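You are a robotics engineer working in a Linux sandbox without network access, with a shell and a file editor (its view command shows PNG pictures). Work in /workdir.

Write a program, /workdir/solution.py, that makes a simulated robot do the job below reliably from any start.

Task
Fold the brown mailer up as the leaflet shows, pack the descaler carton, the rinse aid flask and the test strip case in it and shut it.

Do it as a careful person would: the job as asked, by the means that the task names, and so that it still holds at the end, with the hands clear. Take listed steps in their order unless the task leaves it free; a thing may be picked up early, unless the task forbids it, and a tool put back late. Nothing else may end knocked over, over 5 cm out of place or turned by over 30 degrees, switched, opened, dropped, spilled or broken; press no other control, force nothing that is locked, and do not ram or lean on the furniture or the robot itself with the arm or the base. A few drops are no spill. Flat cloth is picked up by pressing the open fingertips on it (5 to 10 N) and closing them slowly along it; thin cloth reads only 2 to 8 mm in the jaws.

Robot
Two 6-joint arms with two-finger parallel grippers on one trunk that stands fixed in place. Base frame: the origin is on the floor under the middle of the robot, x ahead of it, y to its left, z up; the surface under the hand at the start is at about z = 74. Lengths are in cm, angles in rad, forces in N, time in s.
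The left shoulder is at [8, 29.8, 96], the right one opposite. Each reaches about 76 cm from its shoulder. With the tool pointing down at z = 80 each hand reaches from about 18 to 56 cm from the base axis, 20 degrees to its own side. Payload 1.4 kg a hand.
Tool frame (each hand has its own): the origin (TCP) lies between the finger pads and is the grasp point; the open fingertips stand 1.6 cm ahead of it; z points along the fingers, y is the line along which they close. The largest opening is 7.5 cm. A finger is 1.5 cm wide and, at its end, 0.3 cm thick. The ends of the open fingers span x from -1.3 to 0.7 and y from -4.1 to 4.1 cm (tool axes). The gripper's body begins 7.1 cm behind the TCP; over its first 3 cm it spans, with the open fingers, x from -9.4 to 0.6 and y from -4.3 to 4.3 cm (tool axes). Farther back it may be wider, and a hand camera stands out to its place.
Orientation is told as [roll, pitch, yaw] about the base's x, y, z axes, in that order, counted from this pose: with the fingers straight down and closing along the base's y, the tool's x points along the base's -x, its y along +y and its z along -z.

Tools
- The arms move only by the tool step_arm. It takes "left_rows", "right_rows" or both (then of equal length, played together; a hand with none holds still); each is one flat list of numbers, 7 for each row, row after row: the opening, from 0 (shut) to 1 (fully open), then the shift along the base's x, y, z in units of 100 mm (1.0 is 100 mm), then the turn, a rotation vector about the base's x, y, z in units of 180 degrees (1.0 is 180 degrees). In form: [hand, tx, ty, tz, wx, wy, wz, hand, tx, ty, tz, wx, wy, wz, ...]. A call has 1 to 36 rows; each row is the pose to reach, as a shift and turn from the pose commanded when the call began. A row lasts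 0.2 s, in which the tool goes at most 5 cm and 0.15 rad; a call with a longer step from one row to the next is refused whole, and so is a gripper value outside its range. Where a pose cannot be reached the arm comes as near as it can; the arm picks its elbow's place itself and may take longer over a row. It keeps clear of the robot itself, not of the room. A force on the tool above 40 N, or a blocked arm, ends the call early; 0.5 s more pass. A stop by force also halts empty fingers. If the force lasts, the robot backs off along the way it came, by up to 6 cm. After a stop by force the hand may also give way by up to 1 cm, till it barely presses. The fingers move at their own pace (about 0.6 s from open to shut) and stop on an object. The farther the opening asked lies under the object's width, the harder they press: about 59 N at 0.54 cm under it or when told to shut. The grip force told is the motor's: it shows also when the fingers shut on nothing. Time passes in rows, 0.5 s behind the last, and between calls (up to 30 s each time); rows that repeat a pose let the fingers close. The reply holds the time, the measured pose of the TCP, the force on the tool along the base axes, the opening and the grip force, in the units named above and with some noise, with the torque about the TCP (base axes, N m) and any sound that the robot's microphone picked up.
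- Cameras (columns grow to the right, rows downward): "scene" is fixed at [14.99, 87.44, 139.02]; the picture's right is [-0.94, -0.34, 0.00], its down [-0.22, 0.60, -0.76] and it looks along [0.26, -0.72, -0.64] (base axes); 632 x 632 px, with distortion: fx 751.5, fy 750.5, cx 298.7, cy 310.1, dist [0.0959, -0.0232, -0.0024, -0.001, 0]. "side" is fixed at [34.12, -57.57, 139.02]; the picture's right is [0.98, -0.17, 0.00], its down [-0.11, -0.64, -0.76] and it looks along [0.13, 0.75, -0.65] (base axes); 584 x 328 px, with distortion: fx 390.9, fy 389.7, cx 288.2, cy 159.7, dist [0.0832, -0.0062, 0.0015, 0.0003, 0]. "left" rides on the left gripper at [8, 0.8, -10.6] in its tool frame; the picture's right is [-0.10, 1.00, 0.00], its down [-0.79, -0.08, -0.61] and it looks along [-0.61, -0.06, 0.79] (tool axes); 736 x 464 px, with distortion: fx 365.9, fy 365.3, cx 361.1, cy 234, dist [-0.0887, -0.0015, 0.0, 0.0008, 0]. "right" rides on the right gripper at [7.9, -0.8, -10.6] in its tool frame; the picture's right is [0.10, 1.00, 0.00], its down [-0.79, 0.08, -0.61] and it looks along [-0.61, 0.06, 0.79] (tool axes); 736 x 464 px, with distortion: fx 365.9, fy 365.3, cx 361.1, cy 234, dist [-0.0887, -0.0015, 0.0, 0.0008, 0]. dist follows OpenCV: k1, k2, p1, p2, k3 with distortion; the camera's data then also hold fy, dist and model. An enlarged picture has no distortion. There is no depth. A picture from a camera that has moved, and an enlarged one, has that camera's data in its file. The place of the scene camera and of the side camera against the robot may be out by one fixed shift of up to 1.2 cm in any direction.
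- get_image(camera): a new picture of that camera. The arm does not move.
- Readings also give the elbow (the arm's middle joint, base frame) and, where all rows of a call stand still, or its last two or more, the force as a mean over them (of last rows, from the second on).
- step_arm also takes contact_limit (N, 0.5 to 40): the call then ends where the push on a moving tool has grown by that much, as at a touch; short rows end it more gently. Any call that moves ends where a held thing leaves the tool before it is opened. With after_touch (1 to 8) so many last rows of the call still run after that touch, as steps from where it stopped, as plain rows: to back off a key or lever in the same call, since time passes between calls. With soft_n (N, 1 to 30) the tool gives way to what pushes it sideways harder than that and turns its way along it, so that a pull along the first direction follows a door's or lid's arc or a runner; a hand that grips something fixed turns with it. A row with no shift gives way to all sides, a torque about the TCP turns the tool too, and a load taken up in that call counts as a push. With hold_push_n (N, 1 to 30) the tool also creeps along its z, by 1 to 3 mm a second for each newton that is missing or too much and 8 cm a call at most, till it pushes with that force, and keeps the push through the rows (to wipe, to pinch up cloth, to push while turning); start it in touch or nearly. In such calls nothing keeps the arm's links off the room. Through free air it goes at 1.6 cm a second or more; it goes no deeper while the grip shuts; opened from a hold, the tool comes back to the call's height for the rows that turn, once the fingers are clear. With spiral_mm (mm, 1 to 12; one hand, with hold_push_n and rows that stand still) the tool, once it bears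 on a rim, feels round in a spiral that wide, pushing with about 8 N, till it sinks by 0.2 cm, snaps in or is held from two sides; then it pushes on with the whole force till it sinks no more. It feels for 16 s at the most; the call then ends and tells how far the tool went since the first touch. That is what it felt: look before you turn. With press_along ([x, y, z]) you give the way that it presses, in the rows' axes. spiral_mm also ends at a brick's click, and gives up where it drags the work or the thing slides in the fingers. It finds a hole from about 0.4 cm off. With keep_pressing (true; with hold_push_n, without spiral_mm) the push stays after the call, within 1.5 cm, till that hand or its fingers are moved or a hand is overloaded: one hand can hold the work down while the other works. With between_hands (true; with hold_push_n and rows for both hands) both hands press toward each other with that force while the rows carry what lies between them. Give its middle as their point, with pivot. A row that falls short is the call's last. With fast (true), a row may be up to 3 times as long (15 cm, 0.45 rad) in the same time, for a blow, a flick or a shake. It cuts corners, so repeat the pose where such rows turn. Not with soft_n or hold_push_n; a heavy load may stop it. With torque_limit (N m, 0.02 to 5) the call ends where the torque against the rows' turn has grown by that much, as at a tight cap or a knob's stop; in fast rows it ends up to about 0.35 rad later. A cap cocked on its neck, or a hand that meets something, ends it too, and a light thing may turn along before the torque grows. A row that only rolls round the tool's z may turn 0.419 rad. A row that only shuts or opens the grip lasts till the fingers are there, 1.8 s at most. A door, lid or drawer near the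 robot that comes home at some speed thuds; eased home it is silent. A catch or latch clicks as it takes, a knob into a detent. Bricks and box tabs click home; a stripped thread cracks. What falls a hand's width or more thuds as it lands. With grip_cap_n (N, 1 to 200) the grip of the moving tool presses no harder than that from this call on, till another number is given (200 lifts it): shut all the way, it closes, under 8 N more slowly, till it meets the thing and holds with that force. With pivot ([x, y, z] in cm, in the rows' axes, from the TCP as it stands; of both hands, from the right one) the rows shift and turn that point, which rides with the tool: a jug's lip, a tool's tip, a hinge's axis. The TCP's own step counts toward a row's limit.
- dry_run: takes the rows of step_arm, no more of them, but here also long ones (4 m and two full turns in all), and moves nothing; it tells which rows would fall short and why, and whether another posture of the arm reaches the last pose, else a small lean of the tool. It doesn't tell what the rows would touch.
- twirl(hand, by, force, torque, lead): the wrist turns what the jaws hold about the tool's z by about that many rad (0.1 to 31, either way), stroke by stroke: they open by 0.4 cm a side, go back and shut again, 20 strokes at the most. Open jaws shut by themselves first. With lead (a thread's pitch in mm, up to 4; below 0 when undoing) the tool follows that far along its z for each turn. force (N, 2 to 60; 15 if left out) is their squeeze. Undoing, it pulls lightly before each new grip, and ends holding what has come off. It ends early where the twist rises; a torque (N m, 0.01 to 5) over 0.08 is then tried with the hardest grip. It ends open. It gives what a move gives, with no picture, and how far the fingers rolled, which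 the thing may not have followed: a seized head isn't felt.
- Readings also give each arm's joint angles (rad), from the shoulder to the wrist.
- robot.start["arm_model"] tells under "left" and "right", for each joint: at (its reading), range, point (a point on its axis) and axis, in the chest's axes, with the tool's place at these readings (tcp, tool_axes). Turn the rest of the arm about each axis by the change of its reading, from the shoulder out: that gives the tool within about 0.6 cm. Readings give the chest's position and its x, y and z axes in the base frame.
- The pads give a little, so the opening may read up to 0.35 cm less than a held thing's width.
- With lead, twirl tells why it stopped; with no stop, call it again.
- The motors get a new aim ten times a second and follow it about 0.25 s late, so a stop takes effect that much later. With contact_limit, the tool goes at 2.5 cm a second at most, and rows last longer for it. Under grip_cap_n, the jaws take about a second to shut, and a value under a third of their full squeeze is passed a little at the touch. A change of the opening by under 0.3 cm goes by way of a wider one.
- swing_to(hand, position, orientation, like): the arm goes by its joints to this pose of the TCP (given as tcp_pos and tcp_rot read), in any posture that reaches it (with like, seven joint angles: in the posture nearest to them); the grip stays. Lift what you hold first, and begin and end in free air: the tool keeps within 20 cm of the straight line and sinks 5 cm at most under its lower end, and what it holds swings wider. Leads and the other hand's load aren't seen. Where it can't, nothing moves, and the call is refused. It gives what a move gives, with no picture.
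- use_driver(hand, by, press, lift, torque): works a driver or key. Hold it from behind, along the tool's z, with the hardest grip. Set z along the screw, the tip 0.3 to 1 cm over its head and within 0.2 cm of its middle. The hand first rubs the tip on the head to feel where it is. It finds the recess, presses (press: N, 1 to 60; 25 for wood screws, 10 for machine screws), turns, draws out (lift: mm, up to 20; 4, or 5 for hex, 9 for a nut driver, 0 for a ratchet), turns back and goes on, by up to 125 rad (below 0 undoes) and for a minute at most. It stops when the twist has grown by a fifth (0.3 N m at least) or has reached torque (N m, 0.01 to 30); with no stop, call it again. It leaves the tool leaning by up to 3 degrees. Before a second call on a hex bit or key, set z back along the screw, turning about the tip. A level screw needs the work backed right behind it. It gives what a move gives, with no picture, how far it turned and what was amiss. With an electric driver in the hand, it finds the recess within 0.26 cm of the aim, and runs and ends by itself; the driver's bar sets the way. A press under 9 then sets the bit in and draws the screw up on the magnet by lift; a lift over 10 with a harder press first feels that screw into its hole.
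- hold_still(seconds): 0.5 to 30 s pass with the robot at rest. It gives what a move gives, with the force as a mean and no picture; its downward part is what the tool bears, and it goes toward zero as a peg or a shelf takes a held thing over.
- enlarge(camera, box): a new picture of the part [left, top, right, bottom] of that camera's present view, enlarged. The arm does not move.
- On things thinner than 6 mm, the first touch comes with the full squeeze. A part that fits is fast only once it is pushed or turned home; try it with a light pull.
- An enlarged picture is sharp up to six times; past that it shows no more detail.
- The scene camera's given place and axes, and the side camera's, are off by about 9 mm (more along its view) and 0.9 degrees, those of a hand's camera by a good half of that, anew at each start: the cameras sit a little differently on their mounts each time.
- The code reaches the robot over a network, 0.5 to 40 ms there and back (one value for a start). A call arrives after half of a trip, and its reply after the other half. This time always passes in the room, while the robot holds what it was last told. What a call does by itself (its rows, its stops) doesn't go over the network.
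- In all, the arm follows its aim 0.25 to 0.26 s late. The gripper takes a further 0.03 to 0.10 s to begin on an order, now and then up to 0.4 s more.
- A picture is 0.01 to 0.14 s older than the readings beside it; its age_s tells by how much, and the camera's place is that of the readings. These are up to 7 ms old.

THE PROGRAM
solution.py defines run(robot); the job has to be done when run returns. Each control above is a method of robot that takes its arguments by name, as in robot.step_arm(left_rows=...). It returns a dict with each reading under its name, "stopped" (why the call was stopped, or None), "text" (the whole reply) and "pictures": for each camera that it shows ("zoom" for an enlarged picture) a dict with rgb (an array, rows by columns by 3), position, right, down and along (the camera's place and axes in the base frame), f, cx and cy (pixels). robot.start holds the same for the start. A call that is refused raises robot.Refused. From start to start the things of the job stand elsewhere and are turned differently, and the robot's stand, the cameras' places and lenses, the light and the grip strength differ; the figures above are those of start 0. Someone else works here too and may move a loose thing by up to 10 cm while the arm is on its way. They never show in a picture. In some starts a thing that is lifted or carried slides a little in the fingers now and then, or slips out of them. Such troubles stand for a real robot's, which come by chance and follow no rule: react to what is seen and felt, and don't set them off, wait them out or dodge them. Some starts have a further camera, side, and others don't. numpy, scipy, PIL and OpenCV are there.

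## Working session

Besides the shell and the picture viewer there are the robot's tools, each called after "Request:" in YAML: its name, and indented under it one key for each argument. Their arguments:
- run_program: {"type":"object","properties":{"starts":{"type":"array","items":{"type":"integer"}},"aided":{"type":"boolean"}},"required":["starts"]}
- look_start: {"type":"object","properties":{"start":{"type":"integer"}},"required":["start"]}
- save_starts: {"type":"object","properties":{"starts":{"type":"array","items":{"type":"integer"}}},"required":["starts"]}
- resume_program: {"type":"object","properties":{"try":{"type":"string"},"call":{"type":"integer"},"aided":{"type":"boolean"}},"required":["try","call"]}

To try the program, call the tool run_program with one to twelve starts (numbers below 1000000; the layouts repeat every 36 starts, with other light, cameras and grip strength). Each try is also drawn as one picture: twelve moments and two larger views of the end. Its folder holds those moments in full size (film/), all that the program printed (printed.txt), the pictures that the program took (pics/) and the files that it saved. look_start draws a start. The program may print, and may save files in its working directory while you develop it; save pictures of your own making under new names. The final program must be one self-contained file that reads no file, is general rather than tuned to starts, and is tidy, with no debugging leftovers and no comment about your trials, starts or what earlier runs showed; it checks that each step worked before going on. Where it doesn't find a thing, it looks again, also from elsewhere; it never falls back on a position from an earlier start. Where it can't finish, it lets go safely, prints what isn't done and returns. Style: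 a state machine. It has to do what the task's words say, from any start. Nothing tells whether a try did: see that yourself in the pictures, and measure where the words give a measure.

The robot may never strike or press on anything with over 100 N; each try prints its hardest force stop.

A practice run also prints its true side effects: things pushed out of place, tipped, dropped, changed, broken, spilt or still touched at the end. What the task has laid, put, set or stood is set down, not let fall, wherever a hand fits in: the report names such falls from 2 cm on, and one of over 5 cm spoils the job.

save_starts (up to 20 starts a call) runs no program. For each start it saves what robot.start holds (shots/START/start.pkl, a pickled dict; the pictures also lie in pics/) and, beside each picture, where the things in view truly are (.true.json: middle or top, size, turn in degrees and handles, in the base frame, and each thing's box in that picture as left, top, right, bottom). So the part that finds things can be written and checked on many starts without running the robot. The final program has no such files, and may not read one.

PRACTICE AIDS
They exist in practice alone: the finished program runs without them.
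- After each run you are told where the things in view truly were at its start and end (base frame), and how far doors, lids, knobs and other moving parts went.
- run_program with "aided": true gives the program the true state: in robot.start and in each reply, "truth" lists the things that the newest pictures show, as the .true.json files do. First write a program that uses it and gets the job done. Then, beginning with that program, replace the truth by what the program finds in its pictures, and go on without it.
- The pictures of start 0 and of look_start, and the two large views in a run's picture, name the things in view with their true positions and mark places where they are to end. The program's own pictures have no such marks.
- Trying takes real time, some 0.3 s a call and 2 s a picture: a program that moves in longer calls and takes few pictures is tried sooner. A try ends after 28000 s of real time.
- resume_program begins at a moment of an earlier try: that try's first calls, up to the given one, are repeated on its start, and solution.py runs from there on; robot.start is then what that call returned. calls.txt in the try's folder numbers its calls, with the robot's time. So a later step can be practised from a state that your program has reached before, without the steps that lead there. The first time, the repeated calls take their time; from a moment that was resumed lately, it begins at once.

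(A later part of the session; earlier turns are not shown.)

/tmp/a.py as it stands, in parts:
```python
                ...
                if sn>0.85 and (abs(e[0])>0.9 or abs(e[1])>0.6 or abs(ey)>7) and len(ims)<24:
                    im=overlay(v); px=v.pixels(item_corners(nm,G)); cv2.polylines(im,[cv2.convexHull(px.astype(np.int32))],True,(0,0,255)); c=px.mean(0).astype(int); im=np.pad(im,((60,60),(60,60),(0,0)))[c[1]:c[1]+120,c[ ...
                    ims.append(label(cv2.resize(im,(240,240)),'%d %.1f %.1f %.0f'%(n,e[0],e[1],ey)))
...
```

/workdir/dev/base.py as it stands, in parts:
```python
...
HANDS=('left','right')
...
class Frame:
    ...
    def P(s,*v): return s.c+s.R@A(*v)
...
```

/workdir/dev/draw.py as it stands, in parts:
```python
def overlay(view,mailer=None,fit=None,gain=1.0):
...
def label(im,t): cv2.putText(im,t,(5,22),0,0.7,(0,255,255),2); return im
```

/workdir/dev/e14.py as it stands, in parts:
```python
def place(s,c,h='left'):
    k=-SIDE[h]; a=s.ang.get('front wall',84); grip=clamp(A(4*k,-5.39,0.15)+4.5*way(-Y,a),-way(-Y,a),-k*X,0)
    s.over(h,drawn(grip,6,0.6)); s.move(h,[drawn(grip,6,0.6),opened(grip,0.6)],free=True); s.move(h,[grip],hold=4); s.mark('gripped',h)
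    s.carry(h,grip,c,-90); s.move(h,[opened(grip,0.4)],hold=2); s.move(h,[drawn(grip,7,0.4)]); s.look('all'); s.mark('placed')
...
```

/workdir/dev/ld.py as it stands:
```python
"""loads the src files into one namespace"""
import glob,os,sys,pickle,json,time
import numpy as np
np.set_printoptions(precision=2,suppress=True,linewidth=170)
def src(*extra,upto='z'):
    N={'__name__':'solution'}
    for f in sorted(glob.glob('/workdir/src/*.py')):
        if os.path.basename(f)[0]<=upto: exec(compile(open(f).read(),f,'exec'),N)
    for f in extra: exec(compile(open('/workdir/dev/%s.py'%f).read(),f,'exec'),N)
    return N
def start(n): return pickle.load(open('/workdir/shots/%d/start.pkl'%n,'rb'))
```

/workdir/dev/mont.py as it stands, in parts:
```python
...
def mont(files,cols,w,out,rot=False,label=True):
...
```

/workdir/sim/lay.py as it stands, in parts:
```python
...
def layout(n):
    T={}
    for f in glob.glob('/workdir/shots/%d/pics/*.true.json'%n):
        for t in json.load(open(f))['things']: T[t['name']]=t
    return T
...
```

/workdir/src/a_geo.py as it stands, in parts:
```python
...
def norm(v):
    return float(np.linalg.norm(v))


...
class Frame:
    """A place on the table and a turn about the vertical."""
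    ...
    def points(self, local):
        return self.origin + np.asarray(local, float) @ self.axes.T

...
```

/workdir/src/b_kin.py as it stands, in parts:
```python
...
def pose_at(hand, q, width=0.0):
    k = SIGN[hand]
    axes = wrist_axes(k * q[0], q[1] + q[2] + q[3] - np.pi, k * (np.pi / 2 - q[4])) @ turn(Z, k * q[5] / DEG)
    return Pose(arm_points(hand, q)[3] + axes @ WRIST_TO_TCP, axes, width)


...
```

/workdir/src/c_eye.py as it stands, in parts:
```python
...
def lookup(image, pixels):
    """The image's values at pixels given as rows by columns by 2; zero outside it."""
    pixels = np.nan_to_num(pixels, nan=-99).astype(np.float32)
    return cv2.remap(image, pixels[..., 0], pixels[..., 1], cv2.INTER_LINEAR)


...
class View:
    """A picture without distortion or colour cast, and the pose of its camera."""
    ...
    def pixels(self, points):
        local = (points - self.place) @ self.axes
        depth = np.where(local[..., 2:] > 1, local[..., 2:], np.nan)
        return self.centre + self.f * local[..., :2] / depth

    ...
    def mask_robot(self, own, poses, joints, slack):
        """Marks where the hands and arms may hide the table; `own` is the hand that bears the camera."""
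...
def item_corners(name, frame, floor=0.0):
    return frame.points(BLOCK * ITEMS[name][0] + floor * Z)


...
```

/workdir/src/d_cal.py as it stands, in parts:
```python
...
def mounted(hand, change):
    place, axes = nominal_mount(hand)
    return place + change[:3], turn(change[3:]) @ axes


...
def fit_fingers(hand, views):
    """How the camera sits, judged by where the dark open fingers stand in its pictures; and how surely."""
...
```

```bash
cd /workdir; cat dev/draw.py dev/mont.py; cat sim/run; cat sim/robot.py; cat sim/lay.py; sed -n 1,200p sim/model.py
```

```text
def overlay(view,mailer=None,fit=None,gain=1.0):
    L=view.light; c=view.chroma; r=L+(c[...,0]+c[...,1])/3
    im=np.clip((np.exp(np.dstack([r-c[...,0],r-c[...,1],r]))-12)*gain,0,255).astype(np.uint8)
    im[~view.inside]=0; e=cv2.Canny((view.clear*255).astype(np.uint8),50,100)>0; im[e]=(255,128,0)
    if fit is not None: mailer=fit.mailer()
    if mailer is not None:
        E=Edges(view,mailer)
        if len(E.panel):
            off,hi=peaks(E.strength(view,3),3); ok=(hi>0.15)&(abs(off)<2)
            for p,o,f in zip(E.pixels,ok,E.free): cv2.circle(im,tuple((p*16).astype(int)),18,((0,255,0) if f else (255,255,0)) if o else (0,0,255),-1,16,4)
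    return im
def label(im,t): cv2.putText(im,t,(5,22),0,0.7,(0,255,255),2); return im
import cv2,numpy as np,sys
def mont(files,cols,w,out,rot=False,label=True):
    ims=[]
    for f in files:
        im=cv2.imread(f) if isinstance(f,str) else f
        if rot: im=im[::-1,::-1].copy()
        im=cv2.resize(im,(w,int(im.shape[0]*w/im.shape[1])),interpolation=cv2.INTER_AREA if w<im.shape[1] else cv2.INTER_CUBIC)
        if label and isinstance(f,str): cv2.putText(im,f.split('/')[-1][:-4],(4,16),0,0.5,(0,255,255),1)
        ims.append(im)
    rows=[]
    for r in range(0,len(ims),cols):
        g=ims[r:r+cols]; h=max(i.shape[0] for i in g)
        g=[np.pad(i,((0,h-i.shape[0]),(0,0),(0,0))) for i in g]
        g+=[np.zeros((h,w,3),np.uint8)]*(cols-len(g))
        rows.append(np.hstack(g))
    cv2.imwrite(out,np.vstack(rows))
if __name__=='__main__':
    a=sys.argv[1:]
    rot=a[0]=='-r'
    if rot:a=a[1:]
    mont(a[3:],int(a[0]),int(a[1]),a[2],rot)
#!/bin/bash
cd /workdir; PYTHONPATH=/workdir/sim:/workdir/dev:$PYTHONPATH OMP_NUM_THREADS=1 OPENBLAS_NUM_THREADS=1 exec python3 "$@"
import sys,os; sys.path.insert(0,os.path.dirname(__file__))
import numpy as np, mujoco, cv2, pickle, copy
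from model import *
import importlib.util
K={}; exec(open('/workdir/dev/base.py').read(),K)
ik,fk,jac,rot,rvec,to_rpy,LO,HI=[K[n] for n in 'ik fk jac rot rvec to_rpy LO HI'.split()]
HANDS=('left','right'); KP=np.array([80,80,80,10,10,10.])
class Refused(Exception): pass
class Sim:
    Refused=Refused
    def __init__(s,c=(40,0),yaw=-90,items={},edge=22,seed=None,err=0,stiff=1,**kw):
        s.m=mujoco.MjModel.from_xml_string(xml(c,yaw,items,edge,**kw)); s.d=mujoco.MjData(s.m); m=s.m; s.items=list(items)
        s.names=[n for n in PAN if n!='base']; s.jid=np.array([m.joint(n.replace(' ','_')).id for n in s.names]); s.ja=m.jnt_qposadr[s.jid]
        m.jnt_stiffness[s.jid]*=stiff
        s.rest=np.zeros(len(s.jid)); s.ref=s.rest.copy(); s.exc=s.rest+10.6*D; s.Mp=m.jnt_stiffness[s.jid]*0.8
        s.qa={h:np.array([m.joint(h+str(i)).qposadr[0] for i in range(6)]) for h in HANDS}; s.ca={h:m.actuator(h+'0').id for h in HANDS}
        rng=np.random.default_rng(seed); s.off={h:err*rng.normal(size=6)*np.array([.25,.25,.25,.4,.4,2])*D for h in HANDS}
        s.cmd={}; s.g={h:1. for h in HANDS}; s.gnow={h:1. for h in HANDS}; s.qt={}
        for h,p in (('left',(29,27,100)),('right',(29,-27,100))):
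            s.cmd[h]=(np.array(p,float),K['DOWN']); q=ik(h,*s.cmd[h]); s.d.qpos[s.qa[h]]=q+s.off[h]; s.qt[h]=q; s.d.ctrl[s.ca[h]:s.ca[h]+7]=[*(q+s.off[h]),0.0375]
            for k in (1,-1): s.d.joint('%s_f%d'%(h,k)).qpos=0.0375
        s.frames=[]; s.hits={}; s.sounds=[]; s.calls=0; s.maxf=0; s.every=0; s.tnext=0
        mujoco.mj_forward(m,s.d); s.start=s.reply(None); s.start['pictures']={}
    def set_angles(s,a):
        for n,v in a.items():
            v,r=v if isinstance(v,tuple) else (v,v); i=s.names.index(n); s.d.qpos[s.ja[i]]=v*D; s.rest[i]=s.ref[i]=r*D; s.exc[i]=max(abs(r)/0.595,10.6)*D
        s.m.qpos_spring[s.ja]=s.rest; mujoco.mj_forward(s.m,s.d); s.start=s.reply(None); s.start['pictures']={}
    def crease(s,dt):
        q=s.d.qpos[s.ja]; r=s.rest; up=q>r
        neg=np.minimum(s.ref,0); s.exc=np.maximum(s.exc,np.where(up,q-neg,-q)); s.m.jnt_stiffness[s.jid]=s.Mp/(0.47*s.exc+5*D)
        a=neg+0.53*(q-neg-np.where(neg<0,2.5,10)*D); b=np.minimum(neg+0.595*(q-neg),q-7*D)
        rn=np.where(up,np.maximum(r,np.minimum(a,q)),r); rn=np.where(up&(rn<b),rn+(b-rn)*dt/5.5,rn)
        s.ref=np.where((rn>r)&(s.ref>=0),rn,s.ref)
        top=np.maximum(s.ref,0); lo=top-0.53*np.maximum(top-q-np.where(s.ref>10*D,2.5,9)*D,0)
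        s.rest=np.where(~up,np.minimum(rn,lo),rn); s.ref=np.where((s.rest<-12*D)&(s.rest<s.ref),s.rest,s.ref); s.m.qpos_spring[s.ja]=s.rest
        for k in HANDS:
            e=s.m.equality(k+'_latch').id
            if not s.d.eq_active[e] and np.linalg.norm(s.d.site(k+'_a').xpos-s.d.site(k+'_b').xpos)<0.002: s.d.eq_active[e]=1; s.sounds.append('click')
    def q(s,h): return s.d.qpos[s.qa[h]]-s.off[h]
    def wrench(s,h):
        tau=s.d.actuator_force[s.ca[h]:s.ca[h]+6]-s.m.dof_damping[s.qa[h]]*s.d.qvel[s.qa[h]]; J=jac(h,s.q(h)); J[:3]/=100
        return -np.linalg.lstsq(J.T,tau,rcond=1e-3)[0]
    def advance(s,T,q1=None):
        n=int(round(T/0.01)); q0=dict(s.qt)
        for i in range(n):
            for h in HANDS:
                if q1 and h in q1: s.qt[h]=q0[h]+(q1[h]-q0[h])*(i+1)/n
                c=s.d.ctrl[s.ca[h]:s.ca[h]+6]; c+=(s.qt[h]+s.off[h]-c)*0.08
                s.gnow[h]+=np.clip(s.g[h]-s.gnow[h],-1/60,1/60); s.d.ctrl[s.ca[h]+6]=max(0.0004,0.0375*s.gnow[h])
            mujoco.mj_step(s.m,s.d,5); s.crease(0.01)
        s.note()
        if s.every and s.d.time>=s.tnext: s.tnext=s.d.time+s.every; s.snap()
    def note(s):
        f=np.zeros(6)
        for i,c in enumerate(s.d.contact):
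            a,b=s.m.geom(c.geom1).name,s.m.geom(c.geom2).name
            ra,rb=[x.split('_')[-1].rstrip('-1') in ('mid','tail','plate','cam','stalk','cyl','j4','j5','fore','upper','tip') for x in (a,b)]
            if not(ra or rb): continue
            if rb and not ra: a,b=b,a
            mujoco.mj_contactForce(s.m,s.d,i,f)
            if f[0]>0.1 and (ra and rb or 'tip' not in a):
                e=s.hits.setdefault((a,b),[s.d.time,s.d.time,0]); e[1]=s.d.time; e[2]=max(e[2],f[0])
    def report(s):
        if s.hits: print('   hits:','; '.join('%s/%s t%.0f-%.0f %.1fN'%(*k,*v) for k,v in s.hits.items()))
        s.hits={}
    def truth(s):
        b=s.d.body('base'); R=b.xmat.reshape(3,3)
        out=[dict(name='brown mailer',centre=[round(float(x),1) for x in b.xpos*100],yaw=round(float(np.arctan2(R[1,0],R[0,0])/D)),tilt=round(float(np.arccos(min(1,R[2,2]))/D)))]
        out+=[dict(name='brown mailer '+n,now=round(float(s.d.qpos[a]/D),1)) for n,a in zip(s.names,s.ja)]
        for n in s.items:
            b=s.d.body(n.replace(' ','_')); R=b.xmat.reshape(3,3); out.append(dict(name=n,centre=[round(float(x),1) for x in b.xpos*100],yaw=round(float(np.arctan2(R[1,0],R[0,0])/D)),tilt=round(float(np.arccos(min(1,R[2,2]))/D))))
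        return out
    def reply(s,stopped,text=''):
        r=dict(t=round(s.d.time,1),stopped=stopped,text=text+''.join('\nsound: '+x for x in s.sounds),truth=s.truth(),pictures={}); s.sounds=[]; r['text']='t:'+r['text']
        for h in HANDS:
            q=s.q(h); p,R=fk(h,q); w=s.wrench(h)
            r.update({h+'_tcp_pos':list(p.round(2)),h+'_tcp_rot':list(to_rpy(R).round(3)),h+'_force':list(w[:3].round(1)),h+'_torque':list(w[3:].round(2)),h+'_joint angles':list(np.insert(q,2,0).round(3)),
              h+'_gripper_width':round(float(200*s.d.joint(h+'_f1').qpos[0]),2),h+'_gripper_force':round(max(0,float(-s.d.actuator_force[s.ca[h]+6]/2)),1)})
        return r
    def step_arm(s,left_rows=None,right_rows=None,grip_cap_n=None,**kw):
        rows={h:np.reshape(r,(-1,7)) for h,r in (('left',left_rows),('right',right_rows)) if r is not None}; c0=dict(s.cmd); s.calls+=1; stopped=None; text=''
        for h,r in rows.items():
            if len(r)>36: raise Refused('rows')
            d=np.diff(np.vstack([np.zeros(7),r]),axis=0)
            if np.linalg.norm(d[:,1:4],axis=1).max()>0.5: raise Refused('step too long')
            Rs=[np.eye(3)]+[rot(x[4:]*np.pi) for x in r]
            if max(np.linalg.norm(rvec(b@a.T)) for a,b in zip(Rs,Rs[1:]))>0.151: raise Refused('turn too long')
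            if grip_cap_n: s.m.actuator_forcerange[s.ca[h]+6]=(-2*min(59,grip_cap_n),118)
        for i in range(len(next(iter(rows.values())))):
            q1={}
            for h,r in rows.items():
                s.cmd[h]=(c0[h][0]+10*r[i,1:4],rot(r[i,4:]*np.pi)@c0[h][1]); s.g[h]=r[i,0]; q=ik(h,*s.cmd[h])
                if q is None or (q<LO-1e-3).any() or (q>HI+1e-3).any(): text='\nrow out of reach'
                else: q1[h]=q
            s.advance(0.2,q1)
            f=max(np.linalg.norm(s.wrench(h)[:3]) for h in rows); s.maxf=max(s.maxf,f)
            if f>40: stopped='force'; text='\nforce stop'
            if text:
                for h in rows: s.qt[h]=s.q(h); s.cmd[h]=fk(h,s.qt[h])
                break
        s.advance(0.5)
        return s.reply(stopped,text)
    def hold_still(s,seconds):
        for i in range(int(np.ceil(seconds/0.5))): s.advance(0.5)
        return s.reply(None)
    def get_image(s,camera): return dict(truth=s.truth(),pictures={camera:None})
    def snap(s,tag=''): s.frames.append((s.d.geom_xpos.copy(),s.d.geom_xmat.copy(),'%s t%.1f'%(tag,s.d.time),s.d.body('base').xpos.copy(),s.d.body('base').xmat.copy()))
    def save(s): return pickle.dumps({k:v for k,v in s.__dict__.items() if k not in('frames','faces')})
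    def load(s,b): s.__dict__.update(pickle.loads(b)); s.frames=[]
    def hulls(s):
        m=s.m; s.faces=[]
        for i in range(m.ngeom):
            t=m.geom_type[i]; z=m.geom_size[i]
            if t==7: a=m.mesh_vertadr[m.geom_dataid[i]]; v=m.mesh_vert[a:a+m.mesh_vertnum[m.geom_dataid[i]]].astype(float)
            elif t==6: v=np.array([[a,b,c] for a in(-1,1) for b in(-1,1) for c in(-1,1)])*z
            else: v=np.array([[z[0]*np.cos(a),z[0]*np.sin(a),c*z[1]] for a in np.arange(10)*np.pi/5 for c in(-1,1)])
            H=ConvexHull(v); F=[]
            for e in np.unique(H.equations.round(4),axis=0):
                p=v[abs(v@e[:3]+e[3])<1.5e-4]
                if len(p)<3: continue
                c=p.mean(0); u=p[0]-c; w=np.cross(e[:3],u); F.append((p[np.argsort(np.arctan2((p-c)@w,(p-c)@u))],e[:3]))
            s.faces.append(F)
    def draw(s,fr,az,el,span=44,W=400,H=300,at=(0,0,8),yaw=None):
        """orthographic; az=0 looks from the box's front"""
        if not hasattr(s,'faces'): s.hulls()
        X,M,tag,bp,bm=fr; y=np.arctan2(bm[3],bm[0]) if yaw is None else yaw*D; B=rot([0,0,y]); c=np.array([bp[0],bp[1],.74])+B@np.array(at)/100
        R=rot([0,0,y+az*D])@rot([-el*D,0,0]); E=np.c_[R[:,0],-R[:,2],R[:,1]]; k=W/span*100
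        im=np.full((H,W,3),235,np.uint8); Z=np.full((H,W),9.,np.float32); U,Vv=np.meshgrid(np.arange(W,dtype=np.float32),np.arange(H,dtype=np.float32))
        for i,F in enumerate(s.faces):
            G=M[i].reshape(3,3)
            if s.m.geom(i).name.endswith(('upper','fore','table')): continue
            for p,n in F:
                n=E.T@G@n
                if n[2]>-0.02: continue
                q=(p@G.T+X[i]-c)@E; uv=q[:,:2]*k+(W/2,H/2); a=np.maximum(np.floor(uv.min(0)).astype(int),0); b=np.minimum(np.ceil(uv.max(0)).astype(int)+1,(W,H))
                if (b<=a).any(): continue
                mk=np.zeros((b[1]-a[1],b[0]-a[0]),np.uint8); P=((uv-a)*16).round().astype(np.int32); cv2.fillConvexPoly(mk,P,1,8,4); cv2.polylines(mk,[P],True,2,1,8,4)
                sl=np.s_[a[1]:b[1],a[0]:b[0]]; z=np.clip(q[0,2]-(n[0]*(U[sl]-uv[0,0])+n[1]*(Vv[sl]-uv[0,1]))/k/n[2],q[:,2].min(),q[:,2].max())
                ok=(mk>0)&(z<Z[sl]+2e-4); Z[sl][ok]=z[ok]; col=s.m.geom_rgba[i,2::-1]*255*(0.75+0.45*(n@[-.35,-.6,-.7]))
                im[sl][ok]=np.clip(col,0,255); im[sl][ok&(mk==2)]=np.clip(col*0.55,0,255)
        cv2.putText(im,tag,(3,13),0,0.45,(0,0,200),1); return im
    def film(s,out,views=((25,30),),cols=4,n=None,**kw):
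        fr=s.frames
        if n and len(fr)>n: fr=[fr[int(round(i))] for i in np.linspace(0,len(fr)-1,n)]
        ims=[s.draw(f,*v,**kw) for f in fr for v in views]; ims+=[ims[0]*0]*(-len(ims)%cols)
        cv2.imwrite(out,np.vstack([np.hstack(ims[i:i+cols]) for i in range(0,len(ims),cols)]))
import json,glob,pickle,numpy as np
def layout(n):
    T={}
    for f in glob.glob('/workdir/shots/%d/pics/*.true.json'%n):
        for t in json.load(open(f))['things']: T[t['name']]=t
    return T
if __name__=='__main__':
  for n in range(36):
    T=layout(n); st=pickle.load(open('/workdir/shots/%d/start.pkl'%n,'rb'))
    f=lambda k:('(%4.0f,%4.0f,%4.0f)'%(*T[k]['centre'][:2],T[k]['yaw'])) if k in T else '       -        '
    print('%2d'%n,*[f(k) for k in ('brown mailer','descaler carton','test strip case','rinse aid flask')],np.round(st['pictures']['scene']['position']).astype(int),np.round(st['pictures']['side']['position']).astype(int) if 'side' in st['pictures'] else '')
"""own offline model of the cell (design aid only)"""
import numpy as np, mujoco
from scipy.spatial import ConvexHull
from scipy.spatial.transform import Rotation as Ro
D=np.pi/180
T=0.15
def mir(p): return [(-x,y) for x,y in p]
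def flip(p): return [(x,-y) for x,y in p]
def sym(p): return p+mir(p)[::-1]
EAR=[(9.49,5.68),(14.2,5.68),(14.62,6.08),(14.62,10.5),(12.1,11.95),(9.49,12.18)]
WING=[(8.72,12.57),(9.9,12.7),(11.0,13.1),(12.9,14.6),(14.7,16.85),(14.72,19.9),(8.72,22.05)]
# name: parent, pivot(x,y), axis(x,y), outline, crease length
PAN={'base':(None,(0,0),None,sym([(9.82,-5.39),(9.82,5.39)]),0),
 'front wall':('base',(0,-5.39),(-1,0),sym([(9.49,-12.3),(9.49,-5.39)]),19),
 'back wall':('base',(0,5.39),(1,0),sym([(9.49,5.39),(9.49,12.3)]),19),
 'lid':('back wall',(0,12.3),(1,0),sym([(8.72,12.3),(8.72,22.76)]),17.4),
 'tuck flap':('lid',(0,22.76),(1,0),sym([(8.35,22.76),(8.35,26.6),(7.6,28.3),(5.9,29.0)]),16.7)}
for nm,s in (('right',1),('left',-1)):
    f=(lambda p:p) if s>0 else mir
    PAN[nm+' front ear']=('front wall',(s*9.49,0),(0,-s),f(flip(EAR)),6.4)
    PAN[nm+' back ear']=('back wall',(s*9.49,0),(0,-s),f(EAR),6.4)
    PAN[nm+' lid wing']=('lid',(s*8.72,0),(0,-s),f(WING),9.5)
    PAN[nm+' outer wall']=('base',(s*9.82,0),(0,-s),f([(9.82,-5.5),(16.73,-5.5),(16.73,5.5),(9.82,5.5)]),10.8)
    PAN[nm+' wall top']=(nm+' outer wall',(s*16.73,0),(0,-s),f([(16.73,-5.13),(17.41,-5.13),(17.41,5.13),(16.73,5.13)]),10.3)
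    PAN[nm+' inner wall']=(nm+' wall top',(s*17.41,0),(0,-s),f([(17.41,-5.13),(24.12,-4.82),(24.12,4.82),(17.41,5.13)]),10.3)
ITEMS={'descaler carton':((8.5,5,1.8),0.05,'.9 .4 .1 1'),'rinse aid flask':((9.1,4.6,2),0.06,'.1 .25 .8 1'),'test strip case':((7.6,4.4,1.6),0.03,'.05 .55 .5 1')}
V=lambda a:' '.join('%.6g'%x for x in np.ravel(a))
C=lambda *a:V(np.array(a,float)/100)
TIP=[(0.6,0,1.6),(-0.6,0,1.6),(0.6,0.3,1.6),(-0.6,0.3,1.6),(-1.75,0,0.3),(-1.75,0.35,0.3),(0.6,0,-1.15),(0.6,0.88,-1.15),(-1,0.88,-1.15),(-3.05,0,-1.15),(-3.05,0.45,-1.15)]
MID=[(0.6,0,-1.15),(0.6,0.88,-1.15),(-1,0.88,-1.15),(-3.05,0,-1.15),(-3.05,0.45,-1.15),(-4.9,0,-3.2),(-4.9,0.7,-3.2),(0.6,2.85,-5.3),(-2,2.85,-5.3),(0.6,0,-6.8),(0.6,2.6,-6.8),(-5,0,-6.8),(-5,2,-6.8)]
TAIL=[(-4.9,0,-3.2),(-4.9,0.7,-3.2),(-6.35,0,-4.2),(-9.5,0,-5.25),(-9.5,0.8,-5.25),(-9.5,0,-6.8),(-9.5,1,-6.8),(-4.9,0,-6.8),(-4.9,2,-6.8)]
def xml(c,yaw,items,edge=22,mu_f=0.55,mu_c=0.5):
    asset=[]; 
    def panel(n):
        par,pv,ax,out,L=PAN[n]; p0=PAN[par][1] if par else (0,0); k=n.replace(' ','_')
        asset.append('<mesh name="%s" vertex="%s"/>'%(k,C(*[(x-pv[0],y-pv[1],z) for x,y in out for z in (-T,T)])))
        s='<body name="%s" '%k
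        if par: s+='pos="%s"><joint name="%s" axis="%d %d 0" range="%d %d" damping="%g" armature="1e-4" stiffness="%g" solreflimit="0.004 1" solimplimit="0.99 0.999 0.001"/>'%(C(pv[0]-p0[0],pv[1]-p0[1],0),k,*ax,-140,172,L*3e-4,L*0.02)
        else: s+='pos="%s" euler="0 0 %g"><joint name="base" type="free" armature="0.0005" damping="0.001"/>'%(C(c[0],c[1],74.15),yaw)
        s+='<geom name="%s" type="mesh" mesh="%s" density="170" friction="%g" rgba=".76 .6 .4 1"/>'%(k,k,mu_c)
        return s+''.join(panel(m) for m in PAN if PAN[m][0]==n)+'</body>'
    blank=panel('base'); arms=''; act=''; eq=''
    for i,(nm,P) in enumerate((('tip',TIP),('mid',MID),('tail',TAIL))):
        for s in (1,-1): asset.append('<mesh name="%s%d" vertex="%s"/>'%(nm,s,C(*[(x,s*y,z) for x,y,z in P])))
    for h,sg,ct,ca in (('left',1,2,5),('right',-1,4,3)):
        g='priority="1" solimp="0.97 0.998 0.0004" contype="%d" conaffinity="%d" rgba="%s" friction="%g"'%(ct,ca,'.25 .25 .3 1' if sg>0 else '.32 .25 .25 1',mu_f)
        J=lambda i,ax,fr,kd:'<joint name="%s%d" axis="%s" frictionloss="%g" damping="%g" armature="0.03" solreffriction="0.004 1" solimpfriction="0.999 0.9999 0.001"/>'%(h,i,V(ax),fr,kd)
        I=lambda m:'<inertial pos="0 0 0" mass="%g" diaginertia="%s"/>'%(m,V([m*2e-3]*3))
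        fing=''.join('<body name="%s_f%d" gravcomp="1"><joint name="%s_f%d" type="slide" axis="0 %d 0" range="0 0.0375" damping="60" armature="0.5"/>%s%s</body>'%(h,s,h,s,s,I(0.05),''.join('<geom name="%s_%s%d" type="mesh" mesh="%s%d" condim="4" %s/>'%(h,n,s,n,s,g) for n in ('tip','mid','tail'))) for s in (1,-1))
        arms+=f'''<body pos="{C(6,30*sg,96)}" gravcomp="1">{J(0,(0,0,-sg),.35,5)}{I(.5)}
<body pos="{C(2,0,0)}" gravcomp="1">{J(1,(0,1,0),1.8,5)}{I(1)}<geom name="{h}_upper" type="capsule" fromto="{C(0,0,0,0,0,26.4)}" size=".035" {g}/>
<body pos="{C(0,0,26.4)}" gravcomp="1">{J(2,(0,1,0),1.26,5)}{I(1)}<geom name="{h}_fore" type="capsule" fromto="{C(-6,0,5,-6,0,24.5)}" size=".032" {g}/>
<body pos="{C(-6,0,24.5)}" gravcomp="1">{J(3,(0,1,0),.16,1.5)}{I(.5)}<geom name="{h}_j4" type="cylinder" fromto="{C(0,-3.5,0,0,3.5,0)}" size=".031" {g}/>
<body pos="{C(0,0,7.4)}" euler="0 180 0" gravcomp="1"><geom name="{h}_j5" type="cylinder" fromto="{C(2,0,0,7.5,0,0)}" size=".029" {g}/>{I(.3)}
<body euler="{-sg*90} 0 0" gravcomp="1">{J(4,(sg,0,0),.1,1.5)}{I(.3)}
<body euler="0 180 0" gravcomp="1">{J(5,(0,0,-sg),.1,1.5)}{I(.4)}<geom name="{h}_cyl" type="cylinder" fromto="{C(0,0,-3,0,0,8)}" size=".0295" {g}/>
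<body name="{h}_tcp" pos="{C(4.4,0,16.63)}" gravcomp="1">{I(.1)}<geom name="{h}_plate" type="box" pos="{C(-4.4,0,-7.85)}" size="{C(5,4.3,.75)}" {g}/>
<geom name="{h}_cam" type="box" pos="{C(8.7,.8*sg,-11.5)}" euler="0 -37.6 0" size="{C(1.2,1.2,1.2)}" {g}/><geom name="{h}_stalk" type="capsule" fromto="{C(-2,0,-13,7.5,.8*sg,-13)}" size=".009" {g}/>{fing}</body></body></body></body></body></body></body></body>'''
        for i,k in enumerate((80,80,80,10,10,10)): act+='<position name="%s%d" joint="%s%d" kp="%g" forcerange="-28 28"/>'%(h,i,h,i,k)
        act+='<position name="%s_g" joint="%s_f1" kp="80000" forcerange="-90 118"/>'%(h,h)
        eq+='<joint joint1="%s_f1" joint2="%s_f-1" solref="0.004 1" solimp="0.99 0.999 0.001"/>'%(h,h)
    its=''.join('<body name="%s" pos="%s" euler="0 0 %g"><freejoint/><geom name="%s" type="box" size="%s" mass="%g" friction="0.5" rgba="%s"/></body>'%(n.replace(' ','_'),C(x,y,74+ITEMS[n][0][2]/2),a,n.replace(' ','_'),C(*np.array(ITEMS[n][0])/2),ITEMS[n][1],ITEMS[n][2]) for n,(x,y,a) in items.items())
    ex=''.join('<exclude body1="%s_outer_wall" body2="%s_inner_wall"/>'%(s,s) for s in ('left','right'))
    ex+=''.join('<exclude body1="%s_%s" body2="%s"/>'%(s,a,b) for s in ('left','right') for a,b in (('inner_wall','base'),))
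    for s in ('left','right'):
        k=1 if s=='right' else -1
        eq+='<connect name="%s_latch" site1="%s_a" site2="%s_b" active="false" solref="0.01 1"/>'%(s,s,s)
        blank=blank.replace('<geom name="%s_inner_wall"'%s,'<site name="%s_a" pos="%s"/><geom name="%s_inner_wall"'%(s,C(k*6.8,0,0),s)).replace('<geom name="base"','<site name="%s_b" pos="%s"/><geom name="base"'%(s,C(k*9.14,0,0.11)))
    return f'''<mujoco><compiler angle="degree"/><option timestep="0.002" integrator="implicitfast" cone="elliptic" impratio="20"><flag multiccd="enable"/></option>
<default><geom solref="0.008 1.2" solimp="0.98 0.995 0.001" conaffinity="7"/></default><asset>{''.join(asset)}</asset>
<worldbody><geom name="look" type="box" contype="0" conaffinity="0" pos="{C(edge+40,0,72)}" size="{C(40,70,2)}" rgba=".45 .46 .48 1"/><geom name="table" type="plane" pos="0 0 .74" size="1 1 1" friction="{mu_c}"/>{arms}{blank}{its}</worldbody>
<contact>{ex}</contact><equality>{eq}</equality><actuator>{act}</actuator></mujoco>'''
```

View /workdir/start0/pics/000_scene.png

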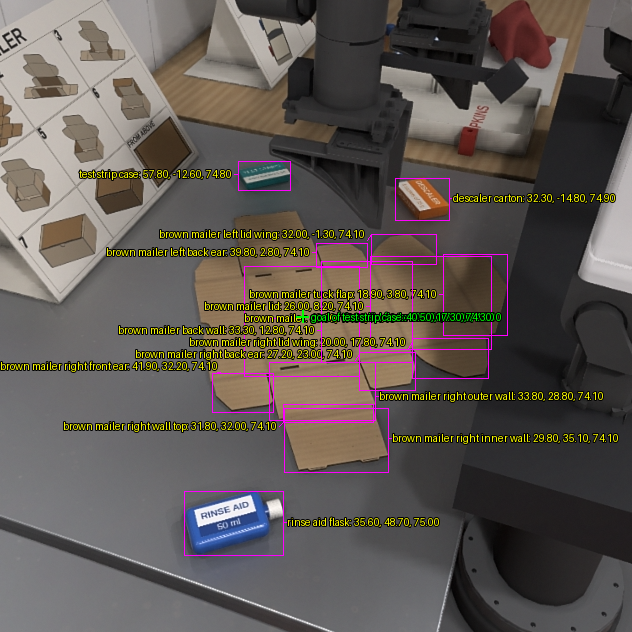

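```bash
cd /workdir; sim/run sim/lay.py; sed -i 's/c=px.mean(0).astype(int); im=np.pad/c=np.clip(px.mean(0).astype(int),0,np.array(im.shape[1::-1])-1); im=np.pad/' /tmp/a.py; sim/run /tmp/a.py 2>&1 | tail -40
```

```text
 0 (  41,  18, 122) (  32, -15, 130) (  58, -13,-137) (  36,  49,-142) [ 15  87 139] [ 34 -58 139]
 1 (  30,  -1, -74) (  26, -24,-179) (  49, -32,  -3) (  35,  38,  48) [ 25  62 157] [ 82 -29 158]
 2 (  37,  19, -73) (  29, -22,-132) (  28,  -8,  64) (  43,  40,  20) [  3  78 139] [-27 134 180]
 3 (  36,   4, -19) (  37, -24,  20) (  50, -19,  56) (  23,  27, 118) [  6  68 133] [  9 -94 150]
 4 (  41,  -7, -96) (  67, -27, 160) (  54, -32, 150) (  38,  28,  13) [ 37 -75 154] [  4  56 137]
 5 (  42, -16, -94) (  52, -38,  28) (  65, -38,  87) (  65,  17, -40) [ 30  91 149] [ 16 169 192]
 6 (  33,  21,-132) (  34,  -8,   7) (  52, -12,-180) (  34,  48,  -6) [ 83 -10 160] [-13 -63 220]
 7 (  36,   7, -83) (  31, -24, -39) (  52, -18,  65) (  34,  41, -22) [ 23  73 147] [  7 144 173]
 8 (  35,  -5, -48) (  20, -23,  27) (  31, -31,  55) (  40,  31,  75) [  7  99 154] [ 69  62 136]
 9 (  46,   9,-107) (  31, -25,-106) (  60, -19,-113) (  47,  37, 166) [ 27 -60 150] [ 24  97 173]
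10 (  29,   7, -83) (  28, -25, 146) (  43, -18, -68) (  46,  30,-116) [ 29  77 135] [  6 -97 153]
11 (  43,   7,  98) (  33, -30, -22) (  63, -16, 179) (  30,  25, 117) [ 32 -78 133] [ 18  72 133]
12 (  45,  -2, -93) (  47, -33,  79) (  36, -32,  -9) (  39,  33,-144) [  1  68 187] [ 90 -33 161]
13 (  32,   0,-106) (  33, -30,  86) (  52, -23,  13) (  54,  23, -38) [ 30  57 149] [ 78 -64 137]
14 (  55,  -9,  56) (  40, -39,-177) (  73, -19,  13) (  55,  29, -37) [ 14 -71 141] [ -16 -126  182]
15 (  45,   9, -59) (  32, -27, -57) (  44, -25, -29) (  34,  37,-159) [   8 -101  153] [  5  75 135]
16 (  34,   2, -75) (  48, -22,  89) (  26, -20, 115) (  50,  37,-110) [ 37  82 134] [-16 136 172]
17 (  52,   5,  60) (  43, -29, -20) (  54, -18, 168) (  38,  37, -66) [ 45  67 152] [ 40 121 204]
18 (  42,  -5, -97) (  62, -38,  60) (  68, -25, 147) (  42,  28,-128) [ 30  40 162] [ 71 -51 162]
19 (  46,  -2, -77) (  38, -34, -10) (  38, -25,-149) (  64,  25,  17) [ 70  64 164] [  -6 -118  197]
20 (  42,  -2, -83) (  43, -38,-108) (  64, -34,  97) (  63,  20, 138) [   6 -138  176] [ 25 -76 139]
21 (  37,   2, -85) (  55, -24, 103) (  46, -30,  65) (  56,  32,-153) [ 46 -75 153] [ 72  53 153]
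22 (  32,  -2,-101) (  26, -36, -69) (  49, -27,-121) (  43,  23,  98) [   8 -111  156] [ 59  69 138]
23 (  43,   4,-106) (  43, -29,  89) (  34, -28,  84) (  40,  32,  17) [ -1  67 137] [  22 -108  154]
24 (  38, -11, -14) (  27, -37,-175) (  43, -34, -35) (  37,  27, -95) [  6 -71 150] [ 73  63 150]
25 (  33,   2, -92) (  34, -31, -30) (  51, -22,-117) (  39,  38, 126) [ 23 -88 182] [ 80  59 156]
26 (  34,   4, -83) (  45, -31, 161) (  56, -25, 126) (  52,  36, 130) [ 41  97 164] [-24 153 219]
27 (  40,   8, -69) (  43, -19,-176) (  61,  -8, 138) (  49,  49, 142) [ 42  84 143] [-11 131 188]
28 (  38,  10, -92) (  27, -12, -90) (  47, -11, 122) (  56,  36,-105) [ 70  58 159] [  6  61 159]
29 (  46,  17, 161) (  41, -18, -81) (  50, -19, 114) (  37,  43, 120) [ 24 -34 163] [ -6 -95 203]
30 (  28,   9, -96) (  28, -24, -81) (  40, -15,  48) (  38,  42, 139) [ 26  75 156] [ 20 -61 155]
31 (  39,   1,-143) (  34, -25,-138) (  51, -34,  92) (  35,  28, -53) [ 12 -96 160] [ 68  91 160]
32 (  33,  16, -95) (  34, -22,-112) (  54,  -7, -50) (  26,  42,-117) [ 34  75 149] [ 68 -48 149]
33 (  35,   0,-141) (  29, -29, -41) (  53, -31, -29) (  32,  27,  15) [  2  88 221] [ 40  51 161]
34 (  46,   8,-106) (  38, -26, 139) (  52, -17, 112) (  48,  39,-174) [  8  72 135] [ 25 147 172]
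35 (  28,   8, -88) (  33, -22,  76) (  51, -20,-170) (  45,  39, -64) [ 17  72 144] [-13 164 223]
false 0 right rinse aid flask [ 49.71 -34.69  75.4 ] 1
false 1 right rinse aid flask [ 49.13 -44.13  75.4 ] 1
1 unseen {'descaler carton'}
false 2 right rinse aid flask [ 54.48 -39.52  75.4 ] 2
false 3 right rinse aid flask [ 49.18 -45.37  75.4 ] 1
3 unseen {'rinse aid flask'}
4 unseen {'descaler carton'}
false 6 right rinse aid flask [ 54.19 -34.07  75.4 ] 1
false 7 left rinse aid flask [ 54.08 -38.44  75.4 ] 2
false 7 right rinse aid flask [ 54.2  -39.22  75.4 ] 1
false 9 right rinse aid flask [ 59.3  -44.23  75.4 ] 2
false 10 right rinse aid flask [ 48.93 -44.11  75.4 ] 2
false 11 right rinse aid flask [ 54.07 -44.58  75.4 ] 2
false 15 left rinse aid flask [ 54.74 -44.1   75.4 ] 2
false 15 right rinse aid flask [ 55.06 -44.91  75.4 ] 1
false 16 right rinse aid flask [ 54.15 -44.17  75.4 ] 1
false 17 right rinse aid flask [ 64.35 -43.95  75.4 ] 1
20 unseen {'test strip case'}
false 22 left rinse aid flask [ 48.86 -47.59  75.4 ] 2
false 23 left rinse aid flask [ 53.59 -42.98  75.4 ] 2
false 23 right rinse aid flask [ 53.89 -44.14  75.4 ] 1
false 28 right rinse aid flask [ 54.11 -39.33  75.4 ] 2
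false 29 left rinse aid flask [ 59.09 -37.25  75.4 ] 2
false 29 right rinse aid flask [ 60.02 -39.46  75.4 ] 1
false 30 right rinse aid flask [ 49.32 -38.67  75.4 ] 2
false 32 right rinse aid flask [ 48.75 -39.27  75.4 ] 1
false 34 left rinse aid flask [ 64.75 -44.34  75.4 ] 2
false 34 right rinse aid flask [ 64.74 -44.11  75.4 ] 2
false 35 left rinse aid flask [ 53.89 -39.04  75.4 ] 2
false 35 right rinse aid flask [ 53.82 -38.88  75.4 ] 2
test strip case 58 43 [ 0.09  0.07 -2.15  0.99] [ 0.38  0.45 20.82  0.03] [ 1.85  1.78 88.    1.  ]
descaler carton 53 44 [ 0.1   0.34 -6.65  0.98] [ 0.67  0.65 28.01  0.03] [ 1.86  1.7  88.5   1.  ]
rinse aid flask 46 28 [ -0.45  -0.21 -13.62   0.99] [ 1.14  0.88 26.31  0.03] [ 3.23  2.76 89.5   1.  ]
12.913610458374023
```

View /workdir/view/a.png

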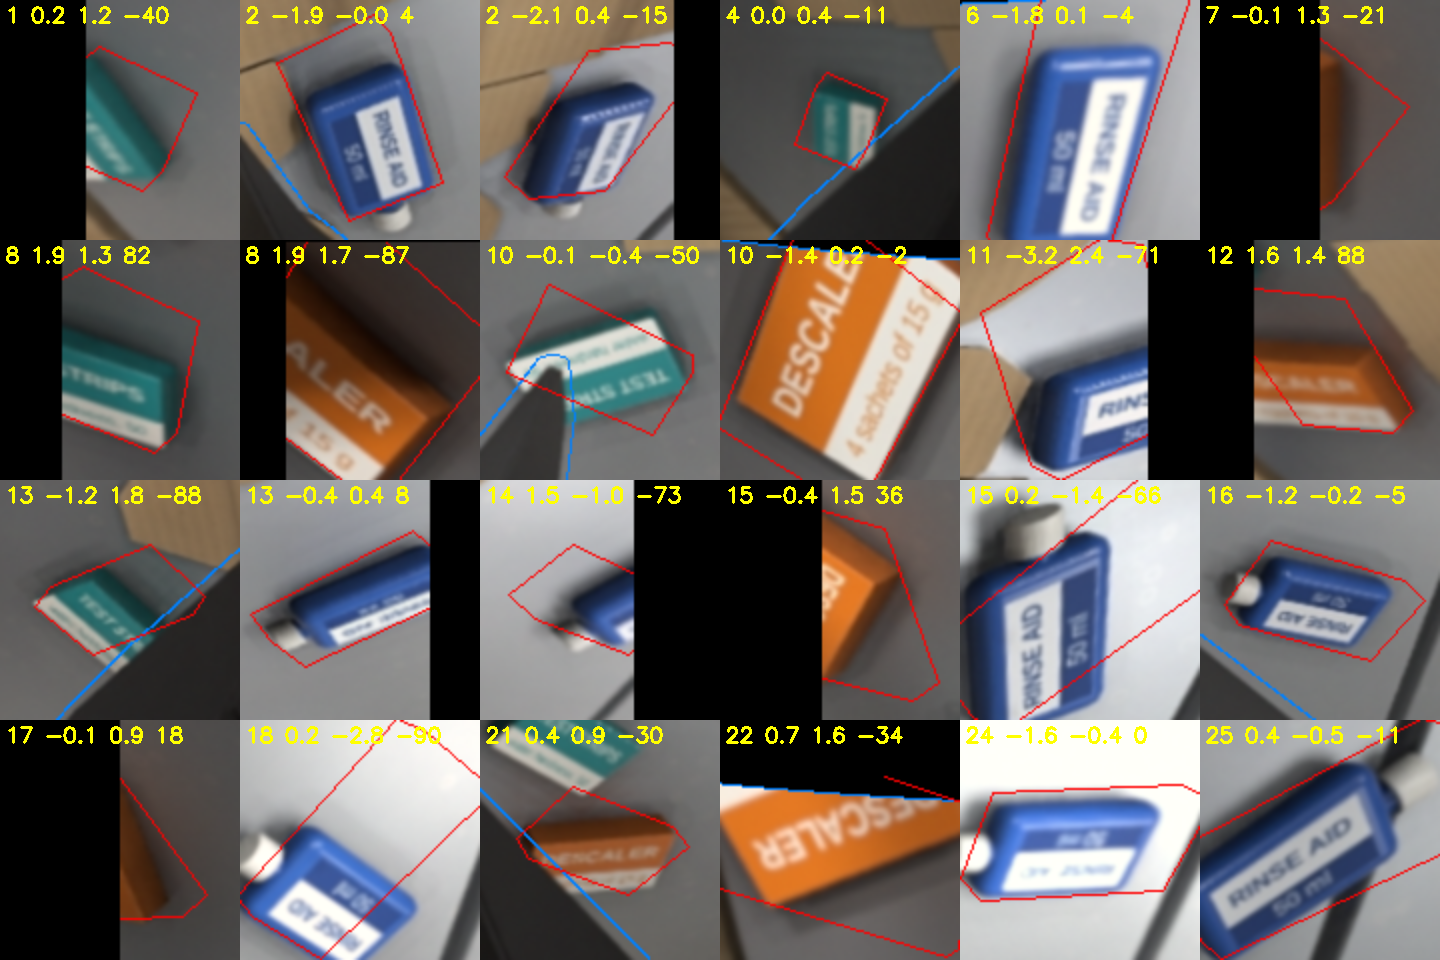

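```bash
cd /workdir; cat > /tmp/b.py <<'E'
from ld import *
from lay import layout
from mont import mont
N=src('draw'); globals().update({k:v for k,v in N.items() if k[0]!='_'})
ims={n:[] for n in ITEMS}
for n in range(36):
    st=start(n); T=layout(n); m=T['brown mailer']; F=Frame(*m['centre'][:2],m['yaw'])
    q={h:np.delete(st[h+'_joint angles'],2) for h in HANDS}; P={h:pose_at(h,q[h],7.5) for h in HANDS}
    for h in HANDS:
        v=View(st['pictures'][h]); c,_=fit_fingers(h,[v]); p,a=mounted(h,c); v.place,v.axes=P[h].place+P[h].axes@p,P[h].axes@a; v.mask_robot(h,P,q,4)
        for nm in ITEMS:
            tr=T[nm]; G=Frame(*tr['centre'][:2],tr['yaw']); px=v.pixels(item_corners(nm,G)); d=norm(G.origin-v.place)
            if lookup(v.clear,px[None]).min()>0.9 and (v.place[2]-74)/d>0.88:
                u,w=np.meshgrid(np.arange(-6,6,0.04),np.arange(4,-4,-0.04)); pts=G.points(np.dstack([u,w,u*0+ITEMS[nm][0][2]]))
                im=lookup(overlay(v),v.pixels(pts))
                for x in range(0,300,25): im[::4,x]=(0,255,255)
                for y in range(0,200,25): im[y,::4]=(0,255,255)
                ims[nm].append(label(im,str(n)))
print({k:len(v) for k,v in ims.items()})
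mont(sum([(v+v+v+v)[:4] for v in ims.values()],[]),4,360,'view/a.png')
E
sim/run /tmp/b.py
```

```text
{'test strip case': 4, 'descaler carton': 6, 'rinse aid flask': 1}
```

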